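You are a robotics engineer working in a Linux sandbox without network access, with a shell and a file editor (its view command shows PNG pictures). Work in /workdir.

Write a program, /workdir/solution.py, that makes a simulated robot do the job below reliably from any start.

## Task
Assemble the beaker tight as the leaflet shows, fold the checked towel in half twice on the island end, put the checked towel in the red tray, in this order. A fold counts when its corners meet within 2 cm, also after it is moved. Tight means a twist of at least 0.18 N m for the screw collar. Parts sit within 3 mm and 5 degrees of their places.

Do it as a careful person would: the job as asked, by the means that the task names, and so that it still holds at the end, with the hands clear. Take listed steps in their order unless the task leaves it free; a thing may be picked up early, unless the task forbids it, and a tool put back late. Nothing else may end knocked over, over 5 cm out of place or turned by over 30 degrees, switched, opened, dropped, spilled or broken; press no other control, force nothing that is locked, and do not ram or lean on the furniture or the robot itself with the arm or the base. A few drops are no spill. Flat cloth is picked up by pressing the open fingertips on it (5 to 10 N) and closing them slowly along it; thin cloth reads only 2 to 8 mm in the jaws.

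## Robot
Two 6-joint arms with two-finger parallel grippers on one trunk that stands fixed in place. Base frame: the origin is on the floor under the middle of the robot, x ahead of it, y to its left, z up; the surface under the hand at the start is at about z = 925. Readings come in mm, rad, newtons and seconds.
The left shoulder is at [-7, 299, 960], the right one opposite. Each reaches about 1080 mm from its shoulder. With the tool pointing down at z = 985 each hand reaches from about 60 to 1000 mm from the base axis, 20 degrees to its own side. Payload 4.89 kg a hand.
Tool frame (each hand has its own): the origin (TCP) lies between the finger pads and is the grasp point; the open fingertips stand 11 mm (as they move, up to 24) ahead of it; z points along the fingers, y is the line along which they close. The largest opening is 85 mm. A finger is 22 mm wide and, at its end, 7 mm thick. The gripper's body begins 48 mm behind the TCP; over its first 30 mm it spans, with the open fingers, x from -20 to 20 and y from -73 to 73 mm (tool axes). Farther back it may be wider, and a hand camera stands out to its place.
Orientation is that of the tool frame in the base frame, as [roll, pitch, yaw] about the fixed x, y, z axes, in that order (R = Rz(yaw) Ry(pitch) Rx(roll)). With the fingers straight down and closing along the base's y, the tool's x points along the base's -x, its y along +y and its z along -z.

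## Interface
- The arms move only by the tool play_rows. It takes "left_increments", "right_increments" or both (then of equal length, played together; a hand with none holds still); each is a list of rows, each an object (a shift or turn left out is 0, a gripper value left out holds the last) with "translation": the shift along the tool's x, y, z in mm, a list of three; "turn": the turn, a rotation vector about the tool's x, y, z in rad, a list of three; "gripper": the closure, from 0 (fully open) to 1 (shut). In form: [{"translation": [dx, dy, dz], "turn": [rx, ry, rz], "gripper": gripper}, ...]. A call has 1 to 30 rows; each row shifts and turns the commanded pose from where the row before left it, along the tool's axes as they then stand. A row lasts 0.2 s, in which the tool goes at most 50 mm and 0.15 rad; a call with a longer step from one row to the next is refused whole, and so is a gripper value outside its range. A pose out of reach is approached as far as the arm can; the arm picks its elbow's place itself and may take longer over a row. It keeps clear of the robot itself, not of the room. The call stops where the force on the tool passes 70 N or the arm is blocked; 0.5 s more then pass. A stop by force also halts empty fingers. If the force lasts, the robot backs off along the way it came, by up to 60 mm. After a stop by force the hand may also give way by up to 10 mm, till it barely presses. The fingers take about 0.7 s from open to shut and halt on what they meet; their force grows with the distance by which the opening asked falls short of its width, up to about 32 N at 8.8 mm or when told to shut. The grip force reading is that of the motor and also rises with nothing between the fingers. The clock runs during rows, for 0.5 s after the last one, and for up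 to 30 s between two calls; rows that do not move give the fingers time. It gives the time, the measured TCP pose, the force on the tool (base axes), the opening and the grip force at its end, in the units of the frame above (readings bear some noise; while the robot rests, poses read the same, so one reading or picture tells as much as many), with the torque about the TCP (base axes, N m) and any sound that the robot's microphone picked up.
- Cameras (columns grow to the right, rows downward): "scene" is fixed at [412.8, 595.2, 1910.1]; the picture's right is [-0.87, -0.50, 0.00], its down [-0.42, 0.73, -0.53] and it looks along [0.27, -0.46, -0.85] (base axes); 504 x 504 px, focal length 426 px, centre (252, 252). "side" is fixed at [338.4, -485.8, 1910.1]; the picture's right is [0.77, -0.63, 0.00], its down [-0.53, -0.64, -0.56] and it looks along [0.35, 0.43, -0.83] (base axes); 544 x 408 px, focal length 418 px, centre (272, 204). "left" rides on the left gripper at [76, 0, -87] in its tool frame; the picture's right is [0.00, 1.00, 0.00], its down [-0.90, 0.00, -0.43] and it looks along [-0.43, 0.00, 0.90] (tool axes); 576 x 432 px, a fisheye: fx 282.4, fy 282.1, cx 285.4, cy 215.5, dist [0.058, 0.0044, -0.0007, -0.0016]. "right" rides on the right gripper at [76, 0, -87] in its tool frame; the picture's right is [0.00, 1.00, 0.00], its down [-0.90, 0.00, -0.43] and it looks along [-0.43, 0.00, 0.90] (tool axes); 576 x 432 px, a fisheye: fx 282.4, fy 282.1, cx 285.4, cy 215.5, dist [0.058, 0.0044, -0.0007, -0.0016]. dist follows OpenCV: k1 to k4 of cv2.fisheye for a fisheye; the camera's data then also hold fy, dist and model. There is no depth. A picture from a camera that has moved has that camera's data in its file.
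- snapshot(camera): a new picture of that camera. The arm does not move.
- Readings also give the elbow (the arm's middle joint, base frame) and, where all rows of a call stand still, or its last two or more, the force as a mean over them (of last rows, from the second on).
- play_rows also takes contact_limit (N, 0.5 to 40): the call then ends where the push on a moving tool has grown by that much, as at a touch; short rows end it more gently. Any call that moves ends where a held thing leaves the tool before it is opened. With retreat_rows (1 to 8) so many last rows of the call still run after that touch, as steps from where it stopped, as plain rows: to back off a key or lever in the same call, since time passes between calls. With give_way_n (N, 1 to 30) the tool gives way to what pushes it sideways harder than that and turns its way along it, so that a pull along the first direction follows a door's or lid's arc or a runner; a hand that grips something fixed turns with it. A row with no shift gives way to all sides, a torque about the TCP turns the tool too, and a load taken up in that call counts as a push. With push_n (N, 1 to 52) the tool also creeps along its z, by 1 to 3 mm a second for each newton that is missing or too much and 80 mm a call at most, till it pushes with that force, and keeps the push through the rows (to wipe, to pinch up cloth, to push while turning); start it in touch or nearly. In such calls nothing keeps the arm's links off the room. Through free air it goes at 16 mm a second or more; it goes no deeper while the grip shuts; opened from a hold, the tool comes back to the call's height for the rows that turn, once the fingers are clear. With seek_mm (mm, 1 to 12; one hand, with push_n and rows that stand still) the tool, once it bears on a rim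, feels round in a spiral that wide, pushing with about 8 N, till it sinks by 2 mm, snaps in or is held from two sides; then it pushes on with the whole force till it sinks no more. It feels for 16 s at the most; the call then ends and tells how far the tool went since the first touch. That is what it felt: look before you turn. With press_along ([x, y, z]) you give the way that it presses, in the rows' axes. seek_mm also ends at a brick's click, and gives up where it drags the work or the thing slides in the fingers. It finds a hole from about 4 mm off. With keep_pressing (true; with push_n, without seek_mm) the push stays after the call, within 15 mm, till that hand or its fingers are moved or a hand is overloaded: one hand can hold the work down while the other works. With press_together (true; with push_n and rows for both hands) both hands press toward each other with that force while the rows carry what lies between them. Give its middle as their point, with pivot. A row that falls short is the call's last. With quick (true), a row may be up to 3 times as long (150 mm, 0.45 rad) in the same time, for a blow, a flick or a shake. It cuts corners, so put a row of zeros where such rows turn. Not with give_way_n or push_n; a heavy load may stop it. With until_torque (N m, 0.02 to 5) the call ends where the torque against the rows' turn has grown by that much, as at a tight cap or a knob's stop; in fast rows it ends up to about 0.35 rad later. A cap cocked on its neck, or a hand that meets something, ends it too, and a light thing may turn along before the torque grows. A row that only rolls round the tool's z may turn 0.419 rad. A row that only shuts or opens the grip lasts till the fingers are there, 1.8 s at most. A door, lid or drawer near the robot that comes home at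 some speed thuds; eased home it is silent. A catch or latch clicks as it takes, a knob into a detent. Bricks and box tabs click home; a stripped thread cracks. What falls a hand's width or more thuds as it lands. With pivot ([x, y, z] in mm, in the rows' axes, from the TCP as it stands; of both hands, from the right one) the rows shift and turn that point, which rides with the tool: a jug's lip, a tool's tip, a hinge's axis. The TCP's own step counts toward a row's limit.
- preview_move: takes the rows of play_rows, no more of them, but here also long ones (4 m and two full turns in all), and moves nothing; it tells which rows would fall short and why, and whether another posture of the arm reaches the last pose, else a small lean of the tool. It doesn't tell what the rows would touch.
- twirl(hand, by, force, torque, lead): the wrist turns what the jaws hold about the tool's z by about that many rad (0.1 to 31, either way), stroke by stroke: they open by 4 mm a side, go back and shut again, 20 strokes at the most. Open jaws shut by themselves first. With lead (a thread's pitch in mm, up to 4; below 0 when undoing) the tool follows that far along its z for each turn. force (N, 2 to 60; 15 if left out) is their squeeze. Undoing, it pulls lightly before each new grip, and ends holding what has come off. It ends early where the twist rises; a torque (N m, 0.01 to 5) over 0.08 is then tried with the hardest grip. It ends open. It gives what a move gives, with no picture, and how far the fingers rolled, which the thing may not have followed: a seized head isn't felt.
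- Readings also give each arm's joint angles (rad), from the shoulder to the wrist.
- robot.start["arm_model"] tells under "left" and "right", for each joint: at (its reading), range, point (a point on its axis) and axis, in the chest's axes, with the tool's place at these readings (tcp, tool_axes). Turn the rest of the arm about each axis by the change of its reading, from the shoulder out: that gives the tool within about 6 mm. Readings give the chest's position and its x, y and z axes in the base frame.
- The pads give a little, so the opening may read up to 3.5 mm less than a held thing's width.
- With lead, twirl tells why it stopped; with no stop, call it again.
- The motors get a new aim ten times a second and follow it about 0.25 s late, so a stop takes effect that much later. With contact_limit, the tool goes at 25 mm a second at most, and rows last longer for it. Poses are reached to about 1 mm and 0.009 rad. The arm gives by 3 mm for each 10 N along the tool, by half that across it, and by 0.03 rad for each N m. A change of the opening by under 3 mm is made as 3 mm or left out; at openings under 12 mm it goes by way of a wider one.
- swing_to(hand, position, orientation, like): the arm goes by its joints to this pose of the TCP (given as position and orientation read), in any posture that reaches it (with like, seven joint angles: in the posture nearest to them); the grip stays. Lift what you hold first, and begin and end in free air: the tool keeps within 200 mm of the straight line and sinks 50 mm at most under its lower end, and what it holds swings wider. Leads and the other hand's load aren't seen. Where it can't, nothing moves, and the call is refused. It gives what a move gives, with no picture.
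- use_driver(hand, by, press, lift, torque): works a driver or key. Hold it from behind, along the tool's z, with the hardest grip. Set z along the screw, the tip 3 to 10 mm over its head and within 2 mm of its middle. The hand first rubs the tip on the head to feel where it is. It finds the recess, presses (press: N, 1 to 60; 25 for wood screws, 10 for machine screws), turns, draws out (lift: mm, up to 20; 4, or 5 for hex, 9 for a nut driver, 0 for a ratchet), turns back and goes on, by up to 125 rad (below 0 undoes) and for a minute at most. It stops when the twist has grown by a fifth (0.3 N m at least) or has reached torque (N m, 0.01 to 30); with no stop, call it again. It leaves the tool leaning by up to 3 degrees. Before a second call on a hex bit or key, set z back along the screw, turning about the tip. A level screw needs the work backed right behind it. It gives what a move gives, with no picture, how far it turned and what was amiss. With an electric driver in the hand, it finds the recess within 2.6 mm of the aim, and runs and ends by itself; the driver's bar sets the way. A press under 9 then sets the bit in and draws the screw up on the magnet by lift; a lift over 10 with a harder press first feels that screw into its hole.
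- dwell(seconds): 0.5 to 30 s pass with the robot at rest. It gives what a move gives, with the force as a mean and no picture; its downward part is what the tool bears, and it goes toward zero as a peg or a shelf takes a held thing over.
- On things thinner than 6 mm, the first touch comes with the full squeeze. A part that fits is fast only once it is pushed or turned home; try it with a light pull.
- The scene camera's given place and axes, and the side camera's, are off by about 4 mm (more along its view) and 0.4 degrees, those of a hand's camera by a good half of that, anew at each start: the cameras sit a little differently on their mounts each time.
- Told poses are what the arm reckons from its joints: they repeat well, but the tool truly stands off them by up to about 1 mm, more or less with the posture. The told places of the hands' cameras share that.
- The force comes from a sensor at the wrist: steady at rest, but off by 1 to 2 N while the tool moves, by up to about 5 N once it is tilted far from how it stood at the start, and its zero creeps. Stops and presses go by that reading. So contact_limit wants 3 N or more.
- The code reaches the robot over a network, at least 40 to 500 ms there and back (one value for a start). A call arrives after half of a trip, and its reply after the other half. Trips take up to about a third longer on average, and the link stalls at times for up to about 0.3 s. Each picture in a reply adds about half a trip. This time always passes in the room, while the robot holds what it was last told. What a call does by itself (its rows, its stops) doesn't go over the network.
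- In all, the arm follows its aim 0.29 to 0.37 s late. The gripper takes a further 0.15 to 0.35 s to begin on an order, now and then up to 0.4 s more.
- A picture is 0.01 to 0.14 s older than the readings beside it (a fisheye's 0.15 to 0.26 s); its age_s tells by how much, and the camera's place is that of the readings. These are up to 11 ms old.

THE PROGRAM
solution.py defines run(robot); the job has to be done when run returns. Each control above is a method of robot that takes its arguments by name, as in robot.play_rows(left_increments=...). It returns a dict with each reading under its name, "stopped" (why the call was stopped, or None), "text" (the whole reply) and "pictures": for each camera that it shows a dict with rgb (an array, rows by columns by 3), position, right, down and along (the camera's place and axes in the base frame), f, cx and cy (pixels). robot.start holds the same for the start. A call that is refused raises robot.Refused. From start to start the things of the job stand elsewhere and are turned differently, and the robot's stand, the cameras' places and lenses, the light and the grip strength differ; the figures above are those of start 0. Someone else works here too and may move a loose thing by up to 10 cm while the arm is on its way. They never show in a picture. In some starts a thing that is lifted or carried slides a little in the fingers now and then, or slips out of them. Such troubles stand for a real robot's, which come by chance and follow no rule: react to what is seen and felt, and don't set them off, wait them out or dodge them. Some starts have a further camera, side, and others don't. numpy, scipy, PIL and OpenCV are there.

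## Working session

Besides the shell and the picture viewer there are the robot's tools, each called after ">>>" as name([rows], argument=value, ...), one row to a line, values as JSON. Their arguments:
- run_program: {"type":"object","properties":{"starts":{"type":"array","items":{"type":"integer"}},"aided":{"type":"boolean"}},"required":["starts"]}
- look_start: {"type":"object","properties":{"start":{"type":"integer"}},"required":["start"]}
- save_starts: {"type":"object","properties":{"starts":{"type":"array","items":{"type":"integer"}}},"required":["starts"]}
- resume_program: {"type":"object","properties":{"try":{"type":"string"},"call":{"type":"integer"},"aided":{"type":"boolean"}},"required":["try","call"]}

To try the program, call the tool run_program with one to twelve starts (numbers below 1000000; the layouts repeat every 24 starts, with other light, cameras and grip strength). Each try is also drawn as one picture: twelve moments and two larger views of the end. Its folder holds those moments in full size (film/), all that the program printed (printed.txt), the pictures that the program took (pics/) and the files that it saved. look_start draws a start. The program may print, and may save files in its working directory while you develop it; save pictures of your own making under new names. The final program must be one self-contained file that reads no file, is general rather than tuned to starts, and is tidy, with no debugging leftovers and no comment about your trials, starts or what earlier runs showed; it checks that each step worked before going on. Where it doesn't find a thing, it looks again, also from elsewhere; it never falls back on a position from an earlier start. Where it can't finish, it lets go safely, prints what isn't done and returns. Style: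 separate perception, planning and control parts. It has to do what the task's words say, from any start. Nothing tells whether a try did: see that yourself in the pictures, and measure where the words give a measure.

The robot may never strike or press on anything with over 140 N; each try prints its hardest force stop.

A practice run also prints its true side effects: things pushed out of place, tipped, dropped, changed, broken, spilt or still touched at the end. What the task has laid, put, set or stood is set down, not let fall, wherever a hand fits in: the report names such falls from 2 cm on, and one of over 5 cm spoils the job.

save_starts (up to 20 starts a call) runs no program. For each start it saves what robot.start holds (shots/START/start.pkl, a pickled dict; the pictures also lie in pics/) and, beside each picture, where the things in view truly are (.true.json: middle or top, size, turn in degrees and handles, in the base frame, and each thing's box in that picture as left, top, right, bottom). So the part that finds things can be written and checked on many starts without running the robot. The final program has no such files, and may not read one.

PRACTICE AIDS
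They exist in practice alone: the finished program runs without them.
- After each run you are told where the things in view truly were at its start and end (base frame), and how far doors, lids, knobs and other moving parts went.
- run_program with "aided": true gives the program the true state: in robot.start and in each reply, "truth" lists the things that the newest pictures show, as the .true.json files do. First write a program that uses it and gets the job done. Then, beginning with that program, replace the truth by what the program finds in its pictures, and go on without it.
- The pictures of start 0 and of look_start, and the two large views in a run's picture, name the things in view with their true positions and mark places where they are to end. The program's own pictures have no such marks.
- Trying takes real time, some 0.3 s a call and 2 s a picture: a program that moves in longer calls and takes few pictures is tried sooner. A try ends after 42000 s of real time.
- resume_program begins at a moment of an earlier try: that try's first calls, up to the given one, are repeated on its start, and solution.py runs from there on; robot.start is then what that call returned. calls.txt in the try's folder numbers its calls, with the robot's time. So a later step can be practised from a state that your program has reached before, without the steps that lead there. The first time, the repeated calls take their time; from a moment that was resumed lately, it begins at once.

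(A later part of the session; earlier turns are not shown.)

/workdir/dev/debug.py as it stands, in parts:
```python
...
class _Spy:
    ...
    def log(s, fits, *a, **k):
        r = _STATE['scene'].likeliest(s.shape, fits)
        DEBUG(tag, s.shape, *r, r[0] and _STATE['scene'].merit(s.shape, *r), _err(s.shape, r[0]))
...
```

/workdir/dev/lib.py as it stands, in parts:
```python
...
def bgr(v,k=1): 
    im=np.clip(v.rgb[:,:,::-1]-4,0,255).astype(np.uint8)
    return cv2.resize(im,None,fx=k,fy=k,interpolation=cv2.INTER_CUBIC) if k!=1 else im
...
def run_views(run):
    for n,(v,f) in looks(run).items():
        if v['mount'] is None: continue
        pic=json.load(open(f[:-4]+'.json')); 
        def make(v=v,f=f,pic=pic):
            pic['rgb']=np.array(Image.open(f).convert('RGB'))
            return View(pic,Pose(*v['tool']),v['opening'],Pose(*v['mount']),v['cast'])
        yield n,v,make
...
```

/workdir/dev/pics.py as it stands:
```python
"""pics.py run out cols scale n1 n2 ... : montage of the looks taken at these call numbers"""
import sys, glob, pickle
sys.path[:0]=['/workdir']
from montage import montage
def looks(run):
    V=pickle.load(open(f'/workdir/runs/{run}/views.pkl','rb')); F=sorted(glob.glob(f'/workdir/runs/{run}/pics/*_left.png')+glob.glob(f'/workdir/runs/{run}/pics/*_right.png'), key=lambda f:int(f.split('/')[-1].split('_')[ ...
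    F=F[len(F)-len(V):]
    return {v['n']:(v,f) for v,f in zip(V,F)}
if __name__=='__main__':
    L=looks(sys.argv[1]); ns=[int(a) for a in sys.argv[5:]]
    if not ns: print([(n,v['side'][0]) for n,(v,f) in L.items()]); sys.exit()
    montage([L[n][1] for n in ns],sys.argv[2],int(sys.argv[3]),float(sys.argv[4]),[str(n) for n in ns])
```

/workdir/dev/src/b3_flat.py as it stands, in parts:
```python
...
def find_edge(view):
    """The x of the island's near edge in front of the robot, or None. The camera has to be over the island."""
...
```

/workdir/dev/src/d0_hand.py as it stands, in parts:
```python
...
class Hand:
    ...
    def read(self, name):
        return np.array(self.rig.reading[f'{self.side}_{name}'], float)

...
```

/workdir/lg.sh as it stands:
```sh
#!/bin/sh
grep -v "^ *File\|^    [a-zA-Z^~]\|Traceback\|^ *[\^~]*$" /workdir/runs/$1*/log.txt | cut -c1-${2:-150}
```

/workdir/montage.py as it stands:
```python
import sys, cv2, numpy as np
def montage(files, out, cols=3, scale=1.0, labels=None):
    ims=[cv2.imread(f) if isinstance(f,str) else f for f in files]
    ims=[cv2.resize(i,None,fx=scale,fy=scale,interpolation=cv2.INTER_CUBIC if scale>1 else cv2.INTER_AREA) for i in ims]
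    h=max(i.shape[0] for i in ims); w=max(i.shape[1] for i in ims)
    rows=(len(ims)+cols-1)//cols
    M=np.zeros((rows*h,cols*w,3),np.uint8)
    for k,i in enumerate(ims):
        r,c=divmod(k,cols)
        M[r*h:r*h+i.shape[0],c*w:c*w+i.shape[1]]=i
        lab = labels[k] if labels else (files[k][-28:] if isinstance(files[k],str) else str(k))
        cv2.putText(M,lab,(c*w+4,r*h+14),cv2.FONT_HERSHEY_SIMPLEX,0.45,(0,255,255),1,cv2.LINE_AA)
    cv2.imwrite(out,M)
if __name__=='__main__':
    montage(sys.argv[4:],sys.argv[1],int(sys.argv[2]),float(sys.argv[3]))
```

View /workdir/runs/064_start29/film.png

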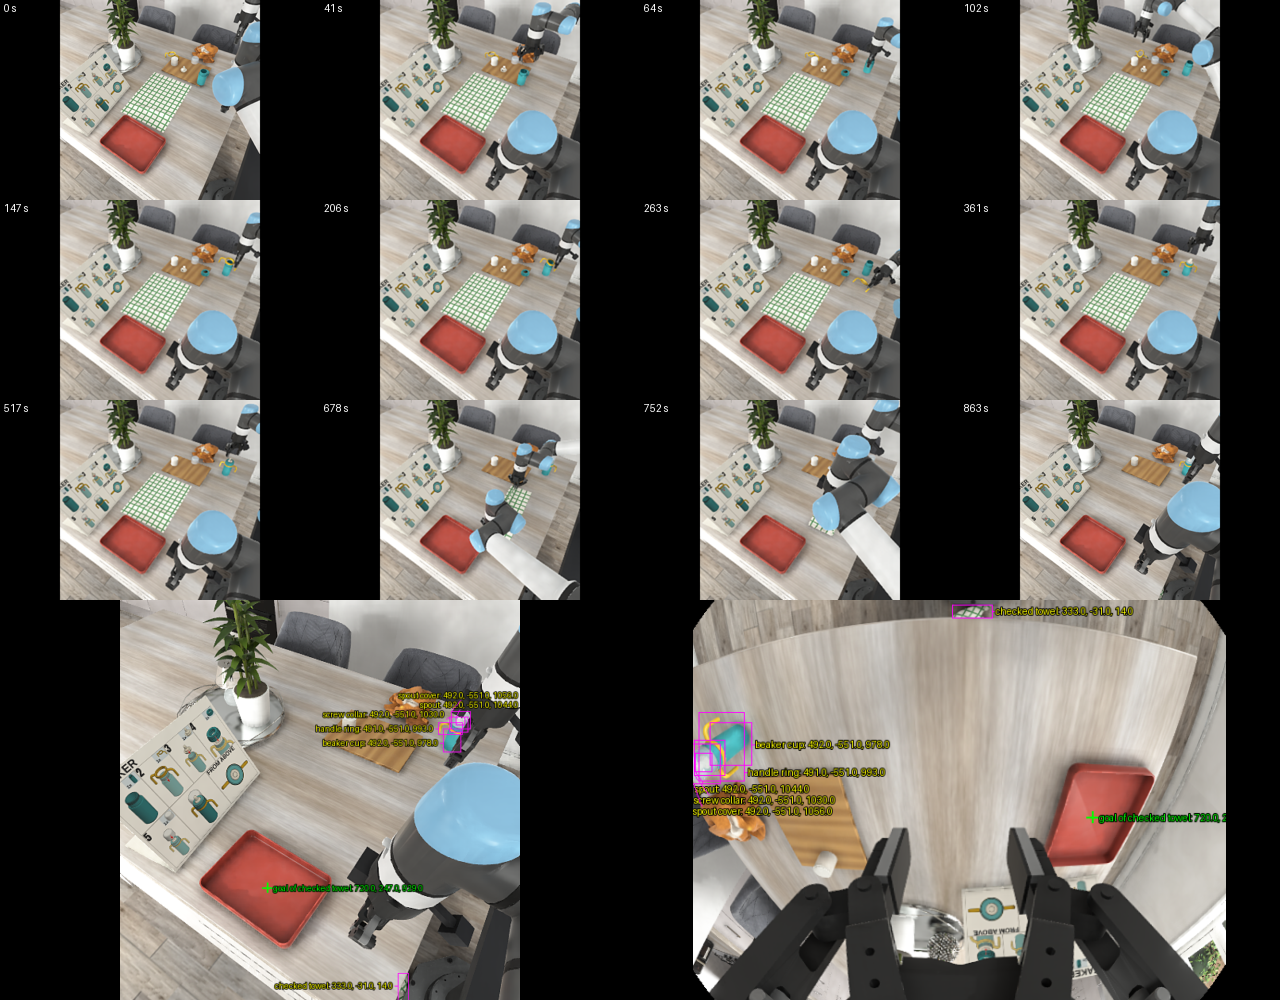

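```bash
cd /workdir && cat dev/src/b3_flat.py && python dev/m.py 064_start29:-1 c=1 s=1 >/dev/null 2>&1; cat dev/m.py
```

```text
@dataclass
class Quad:
    """Four corners on the island, anticlockwise from the near right one."""
    corners: np.ndarray

    @property
    def centre(self):
        return self.corners.mean(axis=0)

    @property
    def forward(self):
        return unit(self.corners[1] + self.corners[2] - self.corners[0] - self.corners[3])

    @property
    def leftward(self):
        return np.cross(Z, self.forward)

    @property
    def size(self):
        sides = norm(np.roll(self.corners, -1, axis=0) - self.corners)
        return (sides[:2] + sides[2:]) / 2

    def corner_toward(self, way):
        return self.corners[np.argmax((self.corners - self.centre) @ way)]

    def outside(self, points):
        """How far the points lie outside; below 0 inside."""
        sides = np.roll(self.corners, -1, axis=0) - self.corners
        return np.max([(points - corner) @ unit(np.cross(side, Z)) for corner, side in zip(self.corners, sides)], axis=0)


class PlanView:
    """The island from above at one height, put together from several views."""

    def __init__(self, views, z, cell=2.0, low=(220, -850), high=(1120, 700)):
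        self.views, self.z, self.cell = views, z, cell
        xs, ys = np.arange(low[0], high[0], cell), np.arange(low[1], high[1], cell)
        self.places = np.stack(np.broadcast_arrays(xs[:, None], ys[None], z), axis=-1).astype(np.float32)
        self.uv = [view.project(self.places) for view in views]
        self.seen = np.array([sample(view.sees(), uv) > 0.5 for view, uv in zip(views, self.uv)])

    def where(self, test):
        """The cells that pass the test in most of the views that show them."""
        votes = np.array([sample(np.float32(test(view)), uv) for view, uv in zip(self.views, self.uv)])
        return np.uint8((votes * self.seen).sum(axis=0) > 0.51 * self.seen.sum(axis=0))

    def tidied(self, mask, operation, width):
        disc = cv2.getStructuringElement(cv2.MORPH_ELLIPSE, (int(width / self.cell) | 1,) * 2)
        return cv2.morphologyEx(mask, operation, disc, borderType=cv2.BORDER_CONSTANT, borderValue=0)

    @staticmethod
    def largest(mask):
        labels, count = ndimage.label(mask)
        return labels == np.bincount(labels.ravel())[1:].argmax() + 1 if count else np.zeros(mask.shape, bool)

    def rectangle(self, mask):
        corners = cv2.boxPoints(cv2.minAreaRect(np.ascontiguousarray(self.places[mask][:, :2])))
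        offsets = corners - corners.mean(axis=0)
        corners = corners[np.argsort(np.arctan2(offsets[:, 1], offsets[:, 0]))]
        first = np.argmin([(corners[k] + corners[k - 1])[0] - (corners[k - 2] + corners[k - 3])[0] for k in range(4)])
        return Quad(np.c_[np.roll(corners, -first, axis=0), np.full(4, self.z)])


BOARD_TOP = TABLE + 12
TRAY_RIM = TABLE + 35
TRAY_SIZE = (214, 294)
TOWEL_SIZE = np.array([297.0, 417.0])


def find_board(views):
    plan = PlanView(views, BOARD_TOP)
    wood = plan.where(lambda view: (np.abs(view.red - view.blue - 0.55) < 0.22) & (view.blue < -0.2) & (view.red > 0.08))
    wood = plan.tidied(wood, cv2.MORPH_OPEN, 10) > 0
    if plan.largest(wood).sum() * plan.cell ** 2 < 20000:
        return None
    core = plan.rectangle(plan.largest(wood))
    longer = Quad(core.corners + np.outer([-70, 70, 70, -70], core.forward))
    return plan.rectangle(wood & (longer.outside(plan.places) < 0))


def find_clutter(views):
    """Points on the heap of orange cloth beside the board."""
    plan = PlanView(views, TABLE + 25, 8.0)
    heap = plan.tidied(plan.where(lambda view: (view.red > 0.28) & (view.blue < -0.4)), cv2.MORPH_OPEN, 24)
    return plan.places[plan.tidied(heap, cv2.MORPH_ERODE, 24) > 0] + 20 * Z


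def find_edge(view):
    """The x of the island's near edge in front of the robot, or None. The camera has to be over the island."""
    plan = PlanView([view], TABLE, 1.0, (150, -220), (view.camera.p[0] + 20, 220))
    colour = cv2.GaussianBlur(sample(view.colour, plan.uv[0]), (0, 0), 1.5)
    bare = sample(np.float32((np.hypot(view.red, view.blue) < 0.1) & (np.abs(view.light) < 0.45)), plan.uv[0])
    inside, outside = (np.roll(ndimage.uniform_filter1d(bare, 24, axis=0), shift, axis=0) for shift in (-17, 17))
    cloth = plan.tidied(plan.tidied(stripes_in(plan), cv2.MORPH_CLOSE, 44), cv2.MORPH_DILATE, 12)
    seen = ndimage.minimum_filter1d(plan.seen[0] & (cloth == 0), 25, axis=0)
    steps = np.minimum(norm(np.gradient(colour, axis=0)), 0.03) * np.maximum(inside - 0.7 * outside, 0) * seen
    scores = (steps.sum(axis=1) / np.maximum(seen.sum(axis=1), 150))[:-40]
    rim = np.flatnonzero(scores > 0.7 * scores.max(initial=0))
    return float(plan.places[rim[rim > rim.max() - 12], 0, 0].mean()) if scores.max(initial=0) > 0.008 else None


def long_axis(quad):
    """The way along the longer sides that leads away from the robot."""
    axis = quad.forward if quad.size[0] > quad.size[1] else quad.leftward
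    return axis * np.sign(axis[0])


def find_tray(views, way=None):
    """The tray's rim. Where a way along it is given, the end in that way may be hidden."""
    plan = PlanView(views, TRAY_RIM)
    red = plan.tidied(plan.where(lambda view: (view.red > 0.3) & (view.blue > -0.3 * view.red)), cv2.MORPH_OPEN, 4)
    red = plan.largest(plan.tidied(red, cv2.MORPH_CLOSE, 10))
    if red.sum() * plan.cell ** 2 < 8000:
        return None
    tray = plan.rectangle(red)
    if way is not None:
        axis = max((tray.forward, tray.leftward, -tray.forward, -tray.leftward), key=lambda axis: axis @ way)
        runs = tray.corners @ axis
        tray = Quad(tray.corners + np.outer((runs > runs.mean()) * (TRAY_SIZE[1] - np.ptp(runs)), axis))
    return tray if np.abs(np.sort(tray.size) - TRAY_SIZE).max() < 18 else None


@dataclass
class Cloth(Quad):
    """The towel's outline. fill is the share of the four corners' area that it covers, stray what lies outside."""
    fill: float
    stray: float
    whole: bool

    @property
    def folds(self):
        """How often it is folded in half: 0, 1 or 2; None where it lies otherwise."""
        if self.fill > 0.92 and self.stray < 16:
            for folds, size in enumerate((self.size, self.size * [2, 1], np.sort(self.size) * 2)):
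                if np.all(size < TOWEL_SIZE + 24) and np.all(size > TOWEL_SIZE - (24, 24, 46)[folds]):
                    return folds
        return None


def stripes_in(plan):
    """The cells that show the towel's green stripes."""
    green = plan.where(lambda view: (np.minimum(-view.red, -view.blue) > 0.13) & (view.light > -0.9) & (view.blue > -0.6))
    return plan.tidied(green, cv2.MORPH_OPEN, 3)


def find_corner(views, corner, ways, lengths):
    """The towel's corner near a supposed one, or None. Its two edges run off the given ways, flat for such lengths."""
    plan = PlanView(views, corner[2], 1.0, corner - 200, corner + 200)
    runs = (plan.places[stripes_in(plan) > 0] - corner) @ np.transpose(ways)
    runs = runs[np.all((runs > -30) & (runs < lengths), axis=1)]
    flat = [np.sort(runs[runs[:, 1 - k] > 30, k]) for k in (0, 1)]
    if min(map(len, flat)) < 200:
        return None
    shift = np.array([side[8] - 1 for side in flat])
    return corner + shift @ np.array(ways) if np.abs(shift).max() < 20 else None


def find_towel(views, rises=(2, 7, 12)):
    """The towel's outline, at that height over the island at which the views agree best on its stripes."""
    plans = [PlanView(views, TABLE + rise, 1.5) for rise in rises]
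    plan, stripes = max(((plan, stripes_in(plan)) for plan in plans), key=lambda pair: pair[1].sum())
    cloth = plan.largest(plan.tidied(stripes, cv2.MORPH_CLOSE, 44))
    if cloth.sum() * plan.cell ** 2 < 8000:
        return None
    frame, points = plan.rectangle(cloth), plan.places[cloth & (stripes > 0)]
    lines = []
    for start, end in zip(frame.corners, np.roll(frame.corners, -1, axis=0)):
        along = unit(end - start)
        out = np.cross(along, Z)
        u, v = (points - start) @ along, (points - start) @ out
        bins = np.int32(u / norm(end - start) * max(3, int(norm(end - start) / 38)) * 0.999)
        ends = np.array([(u[bins == k][v[bins == k].argmax()], v[bins == k].max()) for k in np.unique(bins)])
        slopes = [(b[1] - a[1]) / (b[0] - a[0]) for a in ends for b in ends if b[0] > a[0] + 25]
        slope = np.clip(np.median(slopes or [0]), -0.4, 0.4)
        offset = np.median(ends[:, 1] - slope * ends[:, 0]) + plan.cell / 2
        normal = out - slope * along
        lines.append(np.r_[normal[:2], normal @ (start + offset * out)])
    pairs = [np.array([lines[k - 1], lines[k]]) for k in range(4)]
    quad = Quad(np.array([at_height(np.linalg.solve(pair[:, :2], pair[:, 2]), plan.z) for pair in pairs]))
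    depth = quad.outside(plan.places)
    return Cloth(quad.corners, cloth[depth < -12].sum() / max(1, np.sum(depth < -12)), max(0.0, np.percentile(depth[cloth], 99.9)),
                 plan.seen.any(axis=0)[np.abs(depth) < 8].mean() > 0.97)

"""m.py run[:i,j,..] ... : montage of looks (by index) into v/a.png; options c=cols s=scale"""
import sys, glob; sys.path[:0]=['/workdir','/workdir/dev']
from pics import looks; from montage import montage
F=[];N=[];c=3;s=1.0
for a in sys.argv[1:]:
    if a[:2]=='c=': c=int(a[2:]); continue
    if a[:2]=='s=': s=float(a[2:]); continue
    r,_,ix=a.partition(':'); r=glob.glob(f'/workdir/runs/{r}*')[0].split('/')[-1]
    L=looks(r); ns=sorted(L); ns=[ns[int(i)] for i in ix.split(',')] if ix else ns
    F+=[L[n][1] for n in ns]; N+=[f'{r[:3]}:{n}' for n in ns]
montage(F,'/workdir/v/a.png',c,s,N)
```

```bash
cd /workdir && sed -n 1,125p dev/src/b1_view.py
```

```text
# ======================================================================================================
# Perception
# ======================================================================================================


def ramp(values, low, high):
    return np.clip((values - low) / (high - low), 0, 1)


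def sample(image, uv):
    """The image's values at pixel places of any array shape."""
    flat = np.asarray(uv, np.float32).reshape(-1, 2)
    padded = np.vstack([flat, np.zeros((-len(flat) % 512, 2), np.float32)]).reshape(-1, 512, 2)
    values = cv2.remap(image, padded, None, cv2.INTER_LINEAR, borderMode=cv2.BORDER_REPLICATE)
    return values.reshape((-1,) + image.shape[2:])[:len(flat)].reshape(uv.shape[:-1] + image.shape[2:])


class View:
    """A picture of a hand camera. Colours are taken relative to that of the island's top."""

    def __init__(self, picture, tool, opening, mount=None, cast=None):
        u, _, vt = np.linalg.svd(np.array([picture['right'], picture['down'], picture['along']], float).T)
        self.tool, self.carried = tool, []
        self.camera = Pose(np.array(picture['position'], float), u @ vt) if mount is None else tool @ mount
        self.focal = np.array([picture['f'], picture['fy']])
        self.centre = np.array([picture['cx'], picture['cy']])
        self.bend = np.r_[np.array(picture['dist'])[::-1], 1]
        self.rgb = cv2.GaussianBlur(np.asarray(picture['rgb'], np.float32), (0, 0), 0.7) + 4
        self.size = self.rgb.shape[:2]
        rows, columns = np.indices(self.size)
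        margin = np.minimum.reduce([rows, columns, self.size[0] - 1 - rows, self.size[1] - 1 - columns]) < 4
        fingers = cv2.dilate(self.mask([self.tool(piece) for piece in gripper_pieces(opening)]), np.ones((7, 7)))
        self.free = (fingers == 0) & ~margin & (np.hypot(columns - self.centre[0], rows - self.centre[1]) < 300)
        self.cast = self.top_colour() if cast is None else cast
        logs = np.log(self.rgb / self.cast)
        self.red, self.blue = logs[..., 0] - logs[..., 1], logs[..., 2] - logs[..., 1]
        plain = self.free & (np.hypot(self.red, self.blue) < 0.05) & (np.abs(logs[..., 1]) < 0.5)
        self.light = logs[..., 1] - (np.median(logs[..., 1][plain]) if plain.sum() > 2000 else 0)
        r, g, b = np.moveaxis(self.rgb / self.cast, 2, 0)
        self.colour = np.dstack([0.5 * g, 1.5 * (r - g), 1.5 * (b - g)]).astype(np.float32)
        self._tints = {}

    def top_colour(self):
        """The commonest dull colour near the middle of the picture."""
        middle = np.s_[20:240, 120:-120]
        pixels = self.rgb[middle][self.free[middle]]
        chroma = np.log(pixels[:, [0, 2]] / pixels[:, [1]])
        dull = (norm(chroma - [0.05, -0.05]) < 0.2) & (pixels.max(axis=1) < 250) & (pixels[:, 1] > 70)
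        near = norm(chroma - np.median(chroma[dull], axis=0)) < 0.05
        return np.median(pixels[dull & near], axis=0)

    def project(self, points):
        local = (points - self.camera.p) @ self.camera.R
        off = np.hypot(local[..., 0], local[..., 1]) + 1e-9
        angle = np.minimum(np.arctan2(off, local[..., 2]), 1.5)
        return self.centre + self.focal * local[..., :2] * (angle * np.polyval(self.bend, angle ** 2) / off)[..., None]

    def mask(self, pieces):
        image = np.zeros(self.size, np.uint8)
        for piece in pieces:
            cv2.fillConvexPoly(image, cv2.convexHull(np.int32(np.round(16 * self.project(piece)))), 1, shift=4)
        return image

    def tint(self, name):
        """A map that rises by 1 or more from the background to a thing of that colour."""
        if name not in self._tints:
            self._tints[name] = np.float32(TINTS[name](self.red, self.blue, self.light))
        return self._tints[name]

    def sees(self, hidden=()):
        """1 where the picture shows the room; 0 at the fingers and at the given (shape, pose) pairs."""
        covered = self.mask([pose(piece) for shape, pose in hidden for piece in shape.pieces])
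        return np.float32(self.free & (cv2.dilate(covered, np.ones((5, 5))) == 0))


TINTS = {
    'teal': lambda red, blue, light: 2 * ramp(blue - red, 0.2, 0.8) * ramp(blue, -0.15, -0.05),
    'yellow': lambda red, blue, light: 2 * ramp(-blue - 1.5 * np.abs(red - 0.05), 0.2, 0.7),
    'white': lambda red, blue, light: -np.hypot(np.hypot(red, blue) / 0.08, np.minimum(light - 0.35, 0) / 0.12),
    'clear': lambda red, blue, light: -np.hypot(np.hypot(red + 0.06, blue - 0.07) / 0.025, (light - 0.15) / 0.12),
    'light': lambda red, blue, light: light / 0.25,
}


@dataclass
class Outline:
    """Points on a thing's edge as a view shows it, with the picture's direction out of the thing."""
    points: np.ndarray
    uv: np.ndarray
    outward: np.ndarray

    def only(self, keep):
        return Outline(self.points[keep], self.uv[keep], self.outward[keep])


def marked_edges(view, points, along, outward):
    uv = view.project(points)
    normal = unit(view.project(points + along) - uv) @ [[0, 1], [-1, 0]]
    flip = np.sign(np.sum(normal * (view.project(points + outward) - uv), axis=1))
    return Outline(points, uv, normal * flip[:, None])


def outline(view, shape, pose, spacing=3.0):
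    """The silhouette of a shape, with a point about every so many pixels."""
    hulls, points, normals = [], [], []
    for piece in shape.pieces:
        corners = pose(piece)
        uv = view.project(corners)
        order = cv2.convexHull(np.float32(uv), returnPoints=False)[:, 0]
        corners, uv = corners[order], uv[order]
        hulls.append(uv)
        sides = np.roll(uv, -1, axis=0) - uv
        run = np.r_[0, np.cumsum(norm(sides))]
        stops = np.arange((0.618 * len(hulls)) % 1 * spacing, run[-1], spacing)
        k = np.searchsorted(run, stops, side='right') - 1
        share = ((stops - run[k]) / norm(sides[k]))[:, None]
        points.append(corners[k] + share * (np.roll(corners, -1, axis=0)[k] - corners[k]))
        normals.append(unit(sides[k]) @ [[0, -1], [1, 0]])
    points, normals = np.vstack(points), np.vstack(normals)
    edge = Outline(points, view.project(points), normals)
    origin = np.vstack(hulls).min(axis=0) - 3
    canvas = np.zeros(np.int32(3 * (np.vstack(hulls).max(axis=0) - origin + 3))[::-1], np.uint8)
    for hull in hulls:
        cv2.fillConvexPoly(canvas, np.int32(np.round(48 * (hull - origin))), 1, shift=4)
```

```bash
cd /workdir && grep -H -E " edge [0-9]" runs/06[14]_start*/log.txt runs/05[34]_start*/log.txt | awk '{split($1,a,"start"); split(a[2],b,"/"); print b[1], $2, $NF}' | python -c "
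import sys
E=[275,325,275,375,325,325,275,375,375,275,325,325,275,325]
print(' '.join(f'{s}:{float(e)-E[int(s)%24]:.0f}' for s,n,e in map(str.split,sys.stdin)))"
cat > dev/t33.py <<'EOF'
exec(open('/workdir/dev/lib.py').read())
ims=[]
for run,ns in (('064_start29',(429,433)),('064_start9',None)):
    L={n:(v,m) for n,v,m in run_views(run)}
    if ns is None:
        n=[int(l.split()[0]) for l in open(f'/workdir/runs/{run}/log.txt') if ' edge ' in l][0]; ns=(n,)
    for n in ns:
        v=L[n][1](); ims.append(bgr(v)); print(run,n,find_edge(v),v.camera.p)
cv2.imwrite('/workdir/v/a.png',np.hstack(ims))
EOF
python dev/t33.py
```

```text
4:-4 4:617 6:-4 6:666 8:-4 8:568 9:-8 9:666 11:-2 11:616 25:-3 25:617 26:-4 26:666 27:-4 27:565 29:-68 31:-4 31:565 34:-4 34:619 36:-2 36:666 37:-4 37:627 9:-8 9:668 11:-2 11:616 13:-3 13:616 10:-3 10:615 11:-4 11:615 13:-4 13:616 3:-2 3:567 4:-4 4:617 5:-4 5:614
064_start29 429 257.0 [ 438.88  -74.13 1282.9 ]
064_start29 433 321.5 [ 520.3     9.28 1148.79]
064_start9 364 266.5 [ 441.24  -76.94 1286.34]
```

View /workdir/v/a.png

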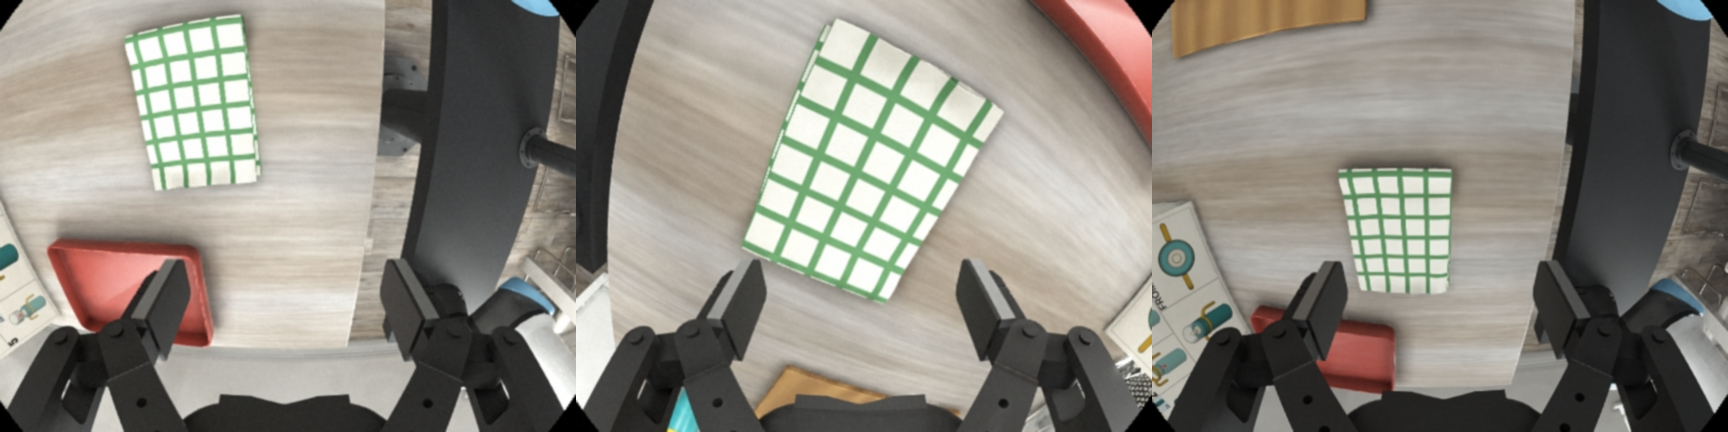

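```bash
cd /workdir && for s in 27 25 37 31 36; do echo "== $s"; ./lg.sh 064_start$s 165 | awk '/survey folds 2/{f=1} f' | grep -v -E "balance|CHECK|  towel 2|!!" | cut -c6- | head -24; done
```

```text
== 27
 689.9 survey folds 2 [[529, 45], [679, 45], [669, 255], [518, 248]] size [150.5 207.3] fill 0.98 stray 0 whole True 7.00
 689.9     true [670, 254, 926] [[-1, 4, 1], [2, 3, 2], [-1, 1, 7]] d03 4 d12 6 max 7 top 941.0
 703.7 edge 371.50
 731.8   slide [599.1 149.7 935.5] [458.5   5.  935.5]
 735.3 at edge 371.00 [331.3   5.  933. ] true [336, 8, 914] [[-2, -3, 1], [-2, 0, 2], [-2, -2, 15]] d03 4 d12 13 max 15 top 940.0
 759.3 faces 6.50 [-2.6 -1.6  1.4]
 760.9   carry 6.00 [369.1   4.6  28.6]
 767.1   carry 6.00 [554.2   4.4 283.9]
 776.0   tray [294. 210.] err [30. -2.]
 779.0   tray [294.  209.6] err [90.4 -3.6]
 783.1   tray [294. 209.] err [200.9  -4.8]
 792.8   carry 4.80 [827.4 493.8  15.6]
 808.7   tray [286. 220.] err [-4. -5.]
 808.7 survey folds None [[815, 374], [990, 380], [999, 511], [813, 517]] size [180.4 137. ] fill 0.99 stray 12 whole True 7.00
 808.7     true [808, 518, 932] [[-5, -3, 1], [-4, 2, 1], [-3, 2, 10]] d03 6 d12 9 max 11 top 970.0
 832.9 end; real s 1390.96
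== 25
 719.2 survey folds 2 [[506, -45], [650, -45], [641, 163], [496, 159]] size [144.5 206.5] fill 0.98 stray 0 whole True 7.00
 719.2     true [643, 159, 926] [[1, 2, 1], [-1, 6, 2], [-1, 2, 17]] d03 2 d12 16 max 17 top 943.0
 733.7 edge 322.00
 764.0   slide [573.1  55.1 935.5] [410.    5.  935.5]
 770.3 at edge 321.00 [284.    9.2 933. ] true [289, 10, 918] [[-2, -1, 1], [-6, -2, 1], [-4, -3, 11]] d03 2 d12 10 max 12 top 942.0
 793.3 faces 4.30 [-1.3 -5.8  6.1]
 795.2   carry 4.30 [318.8   8.9  27.4]
 801.7   carry 4.30 [507.2   9.  286.7]
 809.4   tray [294. 210.] err [4. 0.]
 820.4   carry 4.30 [623.1 422.8  14.7]
 838.9   tray [290.  209.9] err [ 0.9 -1.3]
 838.9 survey folds None [[600, 303], [785, 278], [802, 427], [623, 445]] size [183.1 147.4] fill 0.99 stray 6 whole True 7.00
 838.9     true [610, 434, 930] [[-9, 9, 12], [-14, 13, 14], [-11, 10, 20]] d03 17 d12 7 max 25 top 952.0
 865.2 end; real s 1325.74
== 37
 713.8 survey folds 2 [[512, 4], [664, 11], [648, 205], [503, 215]] size [148.8 203.3] fill 0.96 stray 0 whole True 7.00
 713.8     true [650, 213, 926] [[2, -1, 1], [-19, -2, 3], [-21, -13, 21]] d03 2 d12 21 max 33 top 955.0
 727.6 edge 320.50
 756.4   slide [583.1 106.5 935.5] [411.    5.  935.5]
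 776.2   slide [415.4   2.2 935.5] [407.5   2.2 935.5]
 797.6   slide [410.7   0.4 935.5] [408.5   0.4 935.5]
 802.8 at edge 320.00 [284.    2.6 933. ] true [287, 8, 911] [[0, 2, 1], [-3, -6, 0], [17, -13, 35]] d03 2 d12 41 max 41 top 952.0
 827.4 faces 4.80 [-2.3 -0.1  2. ]
 829.2   carry 4.00 [318.4   3.3  29. ]
 835.4   carry 4.00 [507.5   2.6 287.8]
 843.1   tray [294.  210.6] err [ 1.  -0.4]
 853.2   carry 4.80 [609.5 436.9  13.3]
 868.8   tray [289.3 210.3] err [-0.4 -1.2]
 868.8 survey folds None [[619, 318], [778, 308], [752, 456], [565, 456]] size [173.2 149.3] fill 0.98 stray 7 whole True 12.00
 868.8     true [590, 457, 931] [[4, 2, 1], [-8, 0, 1], [9, -11, 7]] d03 5 d12 21 max 21 top 953.0
 890.5 end; real s 1453.55
== 31
 643.6 survey folds 2 [[516, -47], [666, -47], [661, 161], [511, 158]] size [149.5 206.4] fill 1.00 stray 0 whole True 7.00
 643.6     true [659, 162, 926] [[-1, 2, 2], [2, 0, 2], [0, -3, 10]] d03 3 d12 9 max 10 top 940.0
 656.4 edge 371.00
 682.6   slide [587.2  56.6 935.5] [459.    5.  935.5]
 687.8 at edge 371.00 [333.9   6.8 933. ] true [338, 6, 918] [[-2, -1, 2], [-1, 2, 3], [1, 2, 16]] d03 3 d12 13 max 16 top 940.0
 706.5 faces 4.80 [-0.3 -0.1  4.5]
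 708.1   carry 4.40 [369.1   7.1  27.1]
 714.3   carry 4.40 [558.7   6.3 286.2]
 721.2   tray [294.  210.8] err [ 2.4 -1.4]
 730.9   carry 4.80 [623.7 402.2  13.6]
 745.6   tray [289.  210.4] err [-1.4 -2.7]
 745.6 survey folds None [[596, 280], [775, 288], [771, 438], [594, 422]] size [178.4 145.9] fill 0.98 stray 0 whole True 7.00
 745.6     true [595, 423, 930] [[-2, -2, 2], [-1, 1, 3], [4, -1, 11]] d03 3 d12 10 max 12 top 945.0
 766.6 end; real s 1230.68
== 36
1107.9 survey folds 2 [[455, 6], [605, 6], [598, 216], [455, 210]] size [146.7 207.2] fill 0.98 stray 0 whole True 7.00
1107.9     true [601, 215, 926] [[0, 2, 2], [1, -1, 3], [-3, -3, 8]] d03 3 d12 7 max 9 top 942.0
1122.9 edge 273.50
1154.7   slide [528.2 110.4 935.5] [359.    5.  935.5]
1158.8 at edge 271.50 [234.9   5.8 933. ] true [236, 8, 915] [[-1, -2, 2], [1, 1, 5], [3, -1, 17]] d03 3 d12 12 max 17 top 941.0
1182.7 faces 4.80 [2.5 0.4 4. ]
1184.6   carry 4.40 [269.2   6.5  27.3]
1191.0   carry 4.40 [457.7   4.6 287.8]
1199.2   tray [294. 208.] err [ 4. -1.]
1210.1   carry 4.80 [588.5 442.2  14.4]
1228.5   tray [286. 210.] err [ 0. -2.]
1228.5 survey folds None [[548, 325], [728, 313], [739, 460], [561, 466]] size [179.4 144.6] fill 0.96 stray 0 whole True 7.00
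1228.5     true [565, 468, 930] [[-5, -3, 2], [-2, -1, 3], [1, -4, 11]] d03 6 d12 9 max 12 top 946.0
1253.8 end; real s 1979.99
```

```bash
cd /workdir && python dev/m.py 064_start27:-3,-2,-1 064_start25:-1 064_start37:-3,-1 064_start31:-1 064_start36:-3,-1 c=3 s=0.85
```

```text
(no output)
```

View /workdir/v/a.png

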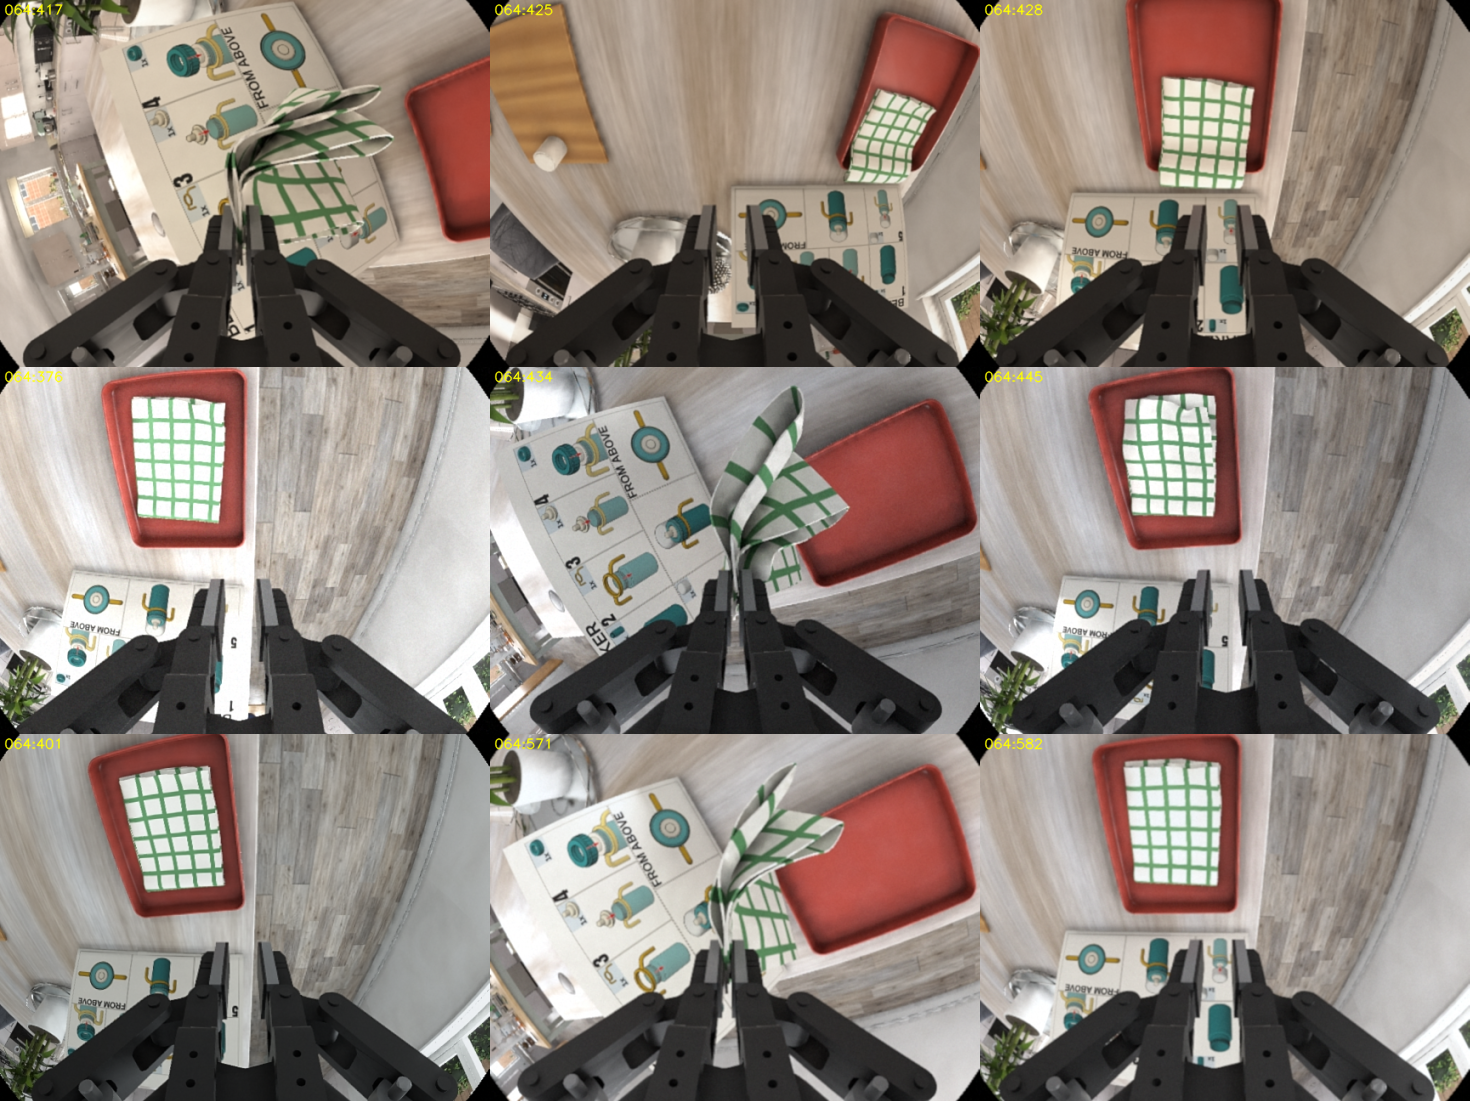

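```bash
cd /workdir && ./lg.sh 064_start37 165 | awk '/CHECK close_cover/{f=1} f; /survey folds 2/{exit}' | grep -v -E "CHECK|  tray"; for r in runs/06[14]_start*; do echo $r $(grep -A1 "survey folds 1" $r/log.txt | grep true | head -1 | sed 's/.*\] \[\[/[[/; s/ d03.*//') $(grep -A1 "survey folds 2" $r/log.txt | grep true | head -1 | sed 's/.*\] \[\[/[[/; s/ d03.*max/ max/') $(grep " true " $r/log.txt | tail -1 | sed 's/.*\] \[\[/[[/; s/ d03.*max/ max/'); done; cat dev/debug_towel.py
```

```text
 319  582.9 survey folds 0 [[602, -141], [900, -141], [900, 264], [602, 267]] size [297.8 406.9] fill 1.00 stray 0 whole True 2.00
 319  582.9     true [898, 267, 926] [[-297, 0, 0], [-298, -411, 0], [2, -411, 0]] d03 297 d12 300 max 508 top 939.0
 326  598.3   corner [ 601.8 -141.2] -> [ 600.2 -143.8] err [0.2 0.2 1. ]
 328  599.6   corner [601.8 267.3] -> [600.4 265.7] err [-0.6 -1.3  1. ]
 332  606.5     balance -0.84 1.10 9.80 0.63 1.10 9.60
 334  611.1 pinch right 4.00 [ 640.1 -123.1    1.8] left 4.30 [639.5 249.4   1.1]
 335  613.0   carry 2.40 [ 632.4 -128.1   23.2] 2.90 [633.4 253.   23.5]
 336  619.4   carry 2.40 [ 398.  -126.    21.7] 2.90 [398.4 255.   21.6]
 337  623.7   carry 2.40 [ 525.5 -127.3  114.6] 2.90 [526.  253.3 113.8]
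 341  626.0   corner [ 655.  -145.5] -> [ 659.2 -148. ] err [2.2 1.  1. ]
 341  626.0   corner [655.2 271. ] -> [655.7 266.7] err [-1.3 -2.3  1. ]
 342  630.7   carry 2.40 [ 620.6 -129.3    8.5] 2.90 [613.2 249.8   8.4]
 352  650.7 survey folds 1 [[517, -153], [667, -148], [652, 269], [505, 266]] size [148.4 418.4] fill 0.99 stray 0 whole True 2.00
 352  650.7     true [653, 267, 926] [[2, -1, 1], [11, -413, 11], [11, -416, 0]] d03 2 d12 11 max 416 top 937.0
 358  663.3   corner [ 666.9 -148.4] -> [ 666.8 -149.4] err [ 2.8 -0.4  1. ]
 362  670.1     balance -0.40 1.70 10.30
 364  674.9 pinch left 4.30 [ 596.9 -108.     1.1]
 365  676.9   carry 4.30 [ 596.1 -114.2   35.2]
 366  679.4   carry 4.30 [ 598.8 -174.6   33.4]
 367  684.8   carry 4.30 [594.3  11.6 165.5]
 369  685.8   corner [657.8 200.9] -> [656.5 207.1] err [3.5 0.1 1. ]
 370  692.1   carry 4.30 [588.9 164.7  12.7]
 381  713.8 survey folds 2 [[512, 4], [664, 11], [648, 205], [503, 215]] size [148.8 203.3] fill 0.96 stray 0 whole True 7.00
runs/061_start4 [[-2, 4, 2], [-22, -410, 6], [-24, -414, 0]] [[-1, 5, 1], [-3, 10, 1], [-2, 8, 16]] max 18 top 942.0 [[-3, 1, 2], [-9, 8, 4], [-7, 6, 12]] max 15 top 946.0
runs/061_start6 [[2, 2, 2], [14, -413, 7], [12, -415, 0]] [[1, 2, 2], [3, 2, 3], [0, 1, 7]] max 7 top 941.0 [[-3, 1, 2], [-2, 3, 3], [0, 2, 13]] max 13 top 946.0
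runs/061_start8 [[1, 1, 2], [8, -414, 6], [7, -416, 0]] [[2, 1, 2], [2, 4, 3], [-7, -5, 7]] max 13 top 943.0 [[-3, -1, 1], [-7, 0, 2], [1, -8, 12]] max 15 top 948.0
runs/061_start9 [[-1, 3, 2], [1, -412, 7], [-1, -416, 0]] [[0, 3, 2], [-2, 5, 2], [-5, 4, 8]] max 10 top 942.0 [[-3, -1, 3], [-4, 1, 5], [-2, 1, 13]] max 13 top 948.0
runs/064_start11 [[-5, 1, 16], [5, -407, 12], [5, -415, 0]] [[-1, 3, 1], [-2, 7, 2], [-6, 4, 7]] max 10 top 941.0 [[-4, -4, 1], [-8, -4, 3], [-5, -6, 5]] max 9 top 945.0
runs/064_start25 [[0, 2, 2], [10, -413, 8], [8, -416, 0]] [[1, 2, 1], [-1, 6, 2], [-1, 2, 17]] max 17 top 943.0 [[-9, 9, 12], [-14, 13, 14], [-11, 10, 20]] max 25 top 952.0
runs/064_start26 [[0, 3, 2], [-17, -412, 7], [-19, -416, 0]] [[0, 2, 2], [1, 5, 3], [-1, 4, 7]] max 8 top 941.0 [[-3, -2, 1], [-5, 2, 3], [-3, 1, 14]] max 14 top 946.0
runs/064_start27 [[-1, 3, 2], [10, -412, 9], [9, -416, 0]] [[-1, 4, 1], [2, 3, 2], [-1, 1, 7]] max 7 top 941.0 [[-5, -3, 1], [-4, 2, 1], [-3, 2, 10]] max 11 top 970.0
runs/064_start29 [[1, 2, 2], [31, -412, 7], [29, -414, 0]] [[1, 1, 1], [-2, 5, 2], [0, 3, 15]] max 15 top 942.0 [[1, 1, 1], [-2, 5, 2], [0, 3, 15]] max 15 top 942.0
runs/064_start31 [[0, 2, 2], [3, -408, 10], [2, -414, 0]] [[-1, 2, 2], [2, 0, 2], [0, -3, 10]] max 10 top 940.0 [[-2, -2, 2], [-1, 1, 3], [4, -1, 11]] max 12 top 945.0
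runs/064_start34 [[2, -1, 1], [5, -413, 9], [6, -418, 0]] [[2, 0, 1], [0, 9, 2], [2, 5, 4]] max 9 top 943.0 [[1, 0, 2], [-6, 0, 3], [-2, 3, 6]] max 7 top 945.0
runs/064_start36 [[0, 1, 2], [3, -407, 12], [2, -418, 0]] [[0, 2, 2], [1, -1, 3], [-3, -3, 8]] max 9 top 942.0 [[-5, -3, 2], [-2, -1, 3], [1, -4, 11]] max 12 top 946.0
runs/064_start37 [[2, -1, 1], [11, -413, 11], [11, -416, 0]] [[2, -1, 1], [-19, -2, 3], [-21, -13, 21]] max 33 top 955.0 [[4, 2, 1], [-8, 0, 1], [9, -11, 7]] max 21 top 953.0
runs/064_start9 [[0, 2, 2], [-3, -411, 10], [-4, -415, 0]] [[0, 2, 2], [0, 5, 3], [-2, 6, 7]] max 9 top 943.0 [[2, 2, 0], [-1, 2, 3], [-2, 1, 7]] max 8 top 949.0
def _towel():
    t = _T.get('checked towel')
    if not t: return ''
    C = np.array(t['own_corners']); d = lambda a, b: round(float(norm(C[a] - C[b])))
    return f"true {C[3].round().astype(int).tolist()} {(C[:3] - C[3]).round().astype(int).tolist()} d03 {d(0,3)} d12 {d(1,2)} max {max(d(a, b) for a in range(4) for b in range(4))} top {t['top_z']}"
_wrap(Folder, 'survey', lambda s, r, *a, **k: (DEBUG('survey folds', r.folds, r, r.corners[0, 2] - TABLE), DEBUG('   ', _towel()), CHECK('towel')))
_wrap(Folder, 'pinch', lambda s, r, p, *a, **k: DEBUG('pinch', *[x for h in p for x in (h, h.opening, h.pose(24 * Z) - TABLE * Z)]))
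_wrap(Folder, 'carry', lambda s, r, p, *a, **k: DEBUG('  carry', *[x for h in p for x in (h.opening, h.pose(24 * Z) - TABLE * Z)]))
for _n in ('fold_away', 'fold_across', 'lay_in_tray'): _wrap(Folder, _n, lambda *a, **k: None)
_wrap(Folder, 'locate_edge', lambda s, r: DEBUG('edge', s.edge))
_wrap(Folder, 'slide', lambda s, r, p: DEBUG('  slide', p[0].p, p[-1].p))
_wrap(Folder, 'bring_to_edge', lambda s, r, t: DEBUG('at edge', s.edge, r, _towel()))
_wrap(Folder, 'take_by_faces', lambda s, r, c: DEBUG('faces', s.rig.left.opening, s.rig.left.read('ft_force')))
_find_towel = find_towel
def find_towel(views, *a, **k):
    r = _find_towel(views, *a, **k)
    if len(views) == 1: DEBUG('  towel', r and r.folds, r)
    return r
_find_corner = find_corner
def find_corner(views, corner, *a):
    r = _find_corner(views, corner, *a)
    t = _T.get('checked towel'); near = ''
    if t and r is not None:
        C = np.array(t['own_corners']); near = (r - C[np.argmin(norm(C - r) + 3 * C[:, 2])])
    DEBUG('  corner', corner[:2], '->', None if r is None else r[:2], 'err', near); return r
_find_tray = find_tray
def find_tray(*a):
    r = _find_tray(*a); t = _T.get('red tray')
    DEBUG('  tray', r and r.size, 'err', r and t and (r.centre - t['centre'])[:2]); return r
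```

```bash
cd /workdir && for r in runs/06[14]_start* runs/05[34]_start*; do echo $(basename $r) $(awk '/survey folds 1/{f=1} f&&/ pinch /{print $4,$5} /survey folds 2/{exit}' $r/log.txt) $(awk '/survey folds 1/{f=1} f&&/balance/{b=$4" "$5} /survey folds 2/{print "bal",b; exit}' $r/log.txt) $(grep -A1 "survey folds 2" $r/log.txt | grep true | head -1 | sed 's/.*\] \[\[/[[/; s/ d03.*max/ max/'); done; cat > dev/pv.py <<'EOF'
"""pv.py run:n run:n ... [c=3] [s=1]: whole looks by call number -> v/a.png"""
import sys, glob; sys.path[:0]=['/workdir','/workdir/dev']
from pics import looks; from montage import montage
F=[];N=[];c=3;s=1.0
for a in sys.argv[1:]:
    if a[:2]=='c=': c=int(a[2:]); continue
    if a[:2]=='s=': s=float(a[2:]); continue
    r,_,ix=a.partition(':'); r=glob.glob(f'/workdir/runs/{r}*')[0].split('/')[-1]
    L=looks(r); ns=[min(L,key=lambda k:abs(k-int(i))) for i in ix.split(',')]
    F+=[L[n][1] for n in ns]; N+=[f'{r[:3]}/{r[9:]}:{n}' for n in ns]
montage(F,'/workdir/v/a.png',c,s,N)
EOF
python dev/pv.py 064_start37:358,369,390 064_start31:$(grep " corner " runs/064_start31/log.txt | tail -2 | awk '{printf "%s,",$1}')$(grep "  towel 2" runs/064_start31/log.txt | head -1 | awk '{print $1}') s=0.9
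```

```text
061_start4 left 6.90 bal -2.59 1.95 [[-1, 5, 1], [-3, 10, 1], [-2, 8, 16]] max 18 top 942.0
061_start6 right 6.70 bal 1.41 1.70 [[1, 2, 2], [3, 2, 3], [0, 1, 7]] max 7 top 941.0
061_start8 left 7.30 bal 2.69 1.70 [[2, 1, 2], [2, 4, 3], [-7, -5, 7]] max 13 top 943.0
061_start9 left 6.80 bal -1.32 2.09 [[0, 3, 2], [-2, 5, 2], [-5, 4, 8]] max 10 top 942.0
064_start11 left 6.40 bal 1.58 1.96 [[-1, 3, 1], [-2, 7, 2], [-6, 4, 7]] max 10 top 941.0
064_start25 left 5.00 bal 0.80 1.70 [[1, 2, 1], [-1, 6, 2], [-1, 2, 17]] max 17 top 943.0
064_start26 left 6.40 bal 1.72 1.70 [[0, 2, 2], [1, 5, 3], [-1, 4, 7]] max 8 top 941.0
064_start27 left 6.70 bal -0.92 1.70 [[-1, 4, 1], [2, 3, 2], [-1, 1, 7]] max 7 top 941.0
064_start29 right 6.70 bal 1.00 1.70 [[1, 1, 1], [-2, 5, 2], [0, 3, 15]] max 15 top 942.0
064_start31 left 6.80 bal 0.03 1.70 [[-1, 2, 2], [2, 0, 2], [0, -3, 10]] max 10 top 940.0
064_start34 right 6.70 bal 0.60 1.70 [[2, 0, 1], [0, 9, 2], [2, 5, 4]] max 9 top 943.0
064_start36 left 7.10 bal 3.68 1.42 [[0, 2, 2], [1, -1, 3], [-3, -3, 8]] max 9 top 942.0
064_start37 left 4.30 bal -0.40 1.70 [[2, -1, 1], [-19, -2, 3], [-21, -13, 21]] max 33 top 955.0
064_start9 left 7.20 bal 1.07 2.02 [[0, 2, 2], [0, 5, 3], [-2, 6, 7]] max 9 top 943.0
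053_start11 left 6.40 bal 1.13 1.70 [[-1, 3, 2], [0, 3, 3], [-3, 3, 6]] max 7 top 942.0
053_start13 left 7.20 bal 2.97 2.15 [[2, 1, 1], [0, 3, 2], [2, 1, 16]] max 16 top 942.0
054_start10 right 7.60 bal 0.27 1.70 [[1, 2, 2], [3, 2, 3], [2, 1, 7]] max 7 top 941.0
054_start11 left 6.90 bal -0.41 2.09 [[1, 2, 2], [4, 4, 4], [2, 3, 10]] max 11 top 941.0
054_start13 left 6.70 bal -2.52 1.70 [[1, 0, 2], [5, 1, 3], [3, 1, 8]] max 9 top 941.0
054_start3 left 6.70 bal 0.76 1.70 [[1, 1, 2], [3, 1, 3], [0, 3, 6]] max 7 top 942.0
054_start4 left 6.90 bal -2.32 1.70 [[0, 2, 1], [-2, 10, 2], [-5, 8, 7]] max 12 top 942.0
054_start5 right 6.50 bal 1.28 1.70 [[1, 1, 2], [0, 3, 2], [2, -1, 16]] max 16 top 944.0
054_start6
054_start8
```

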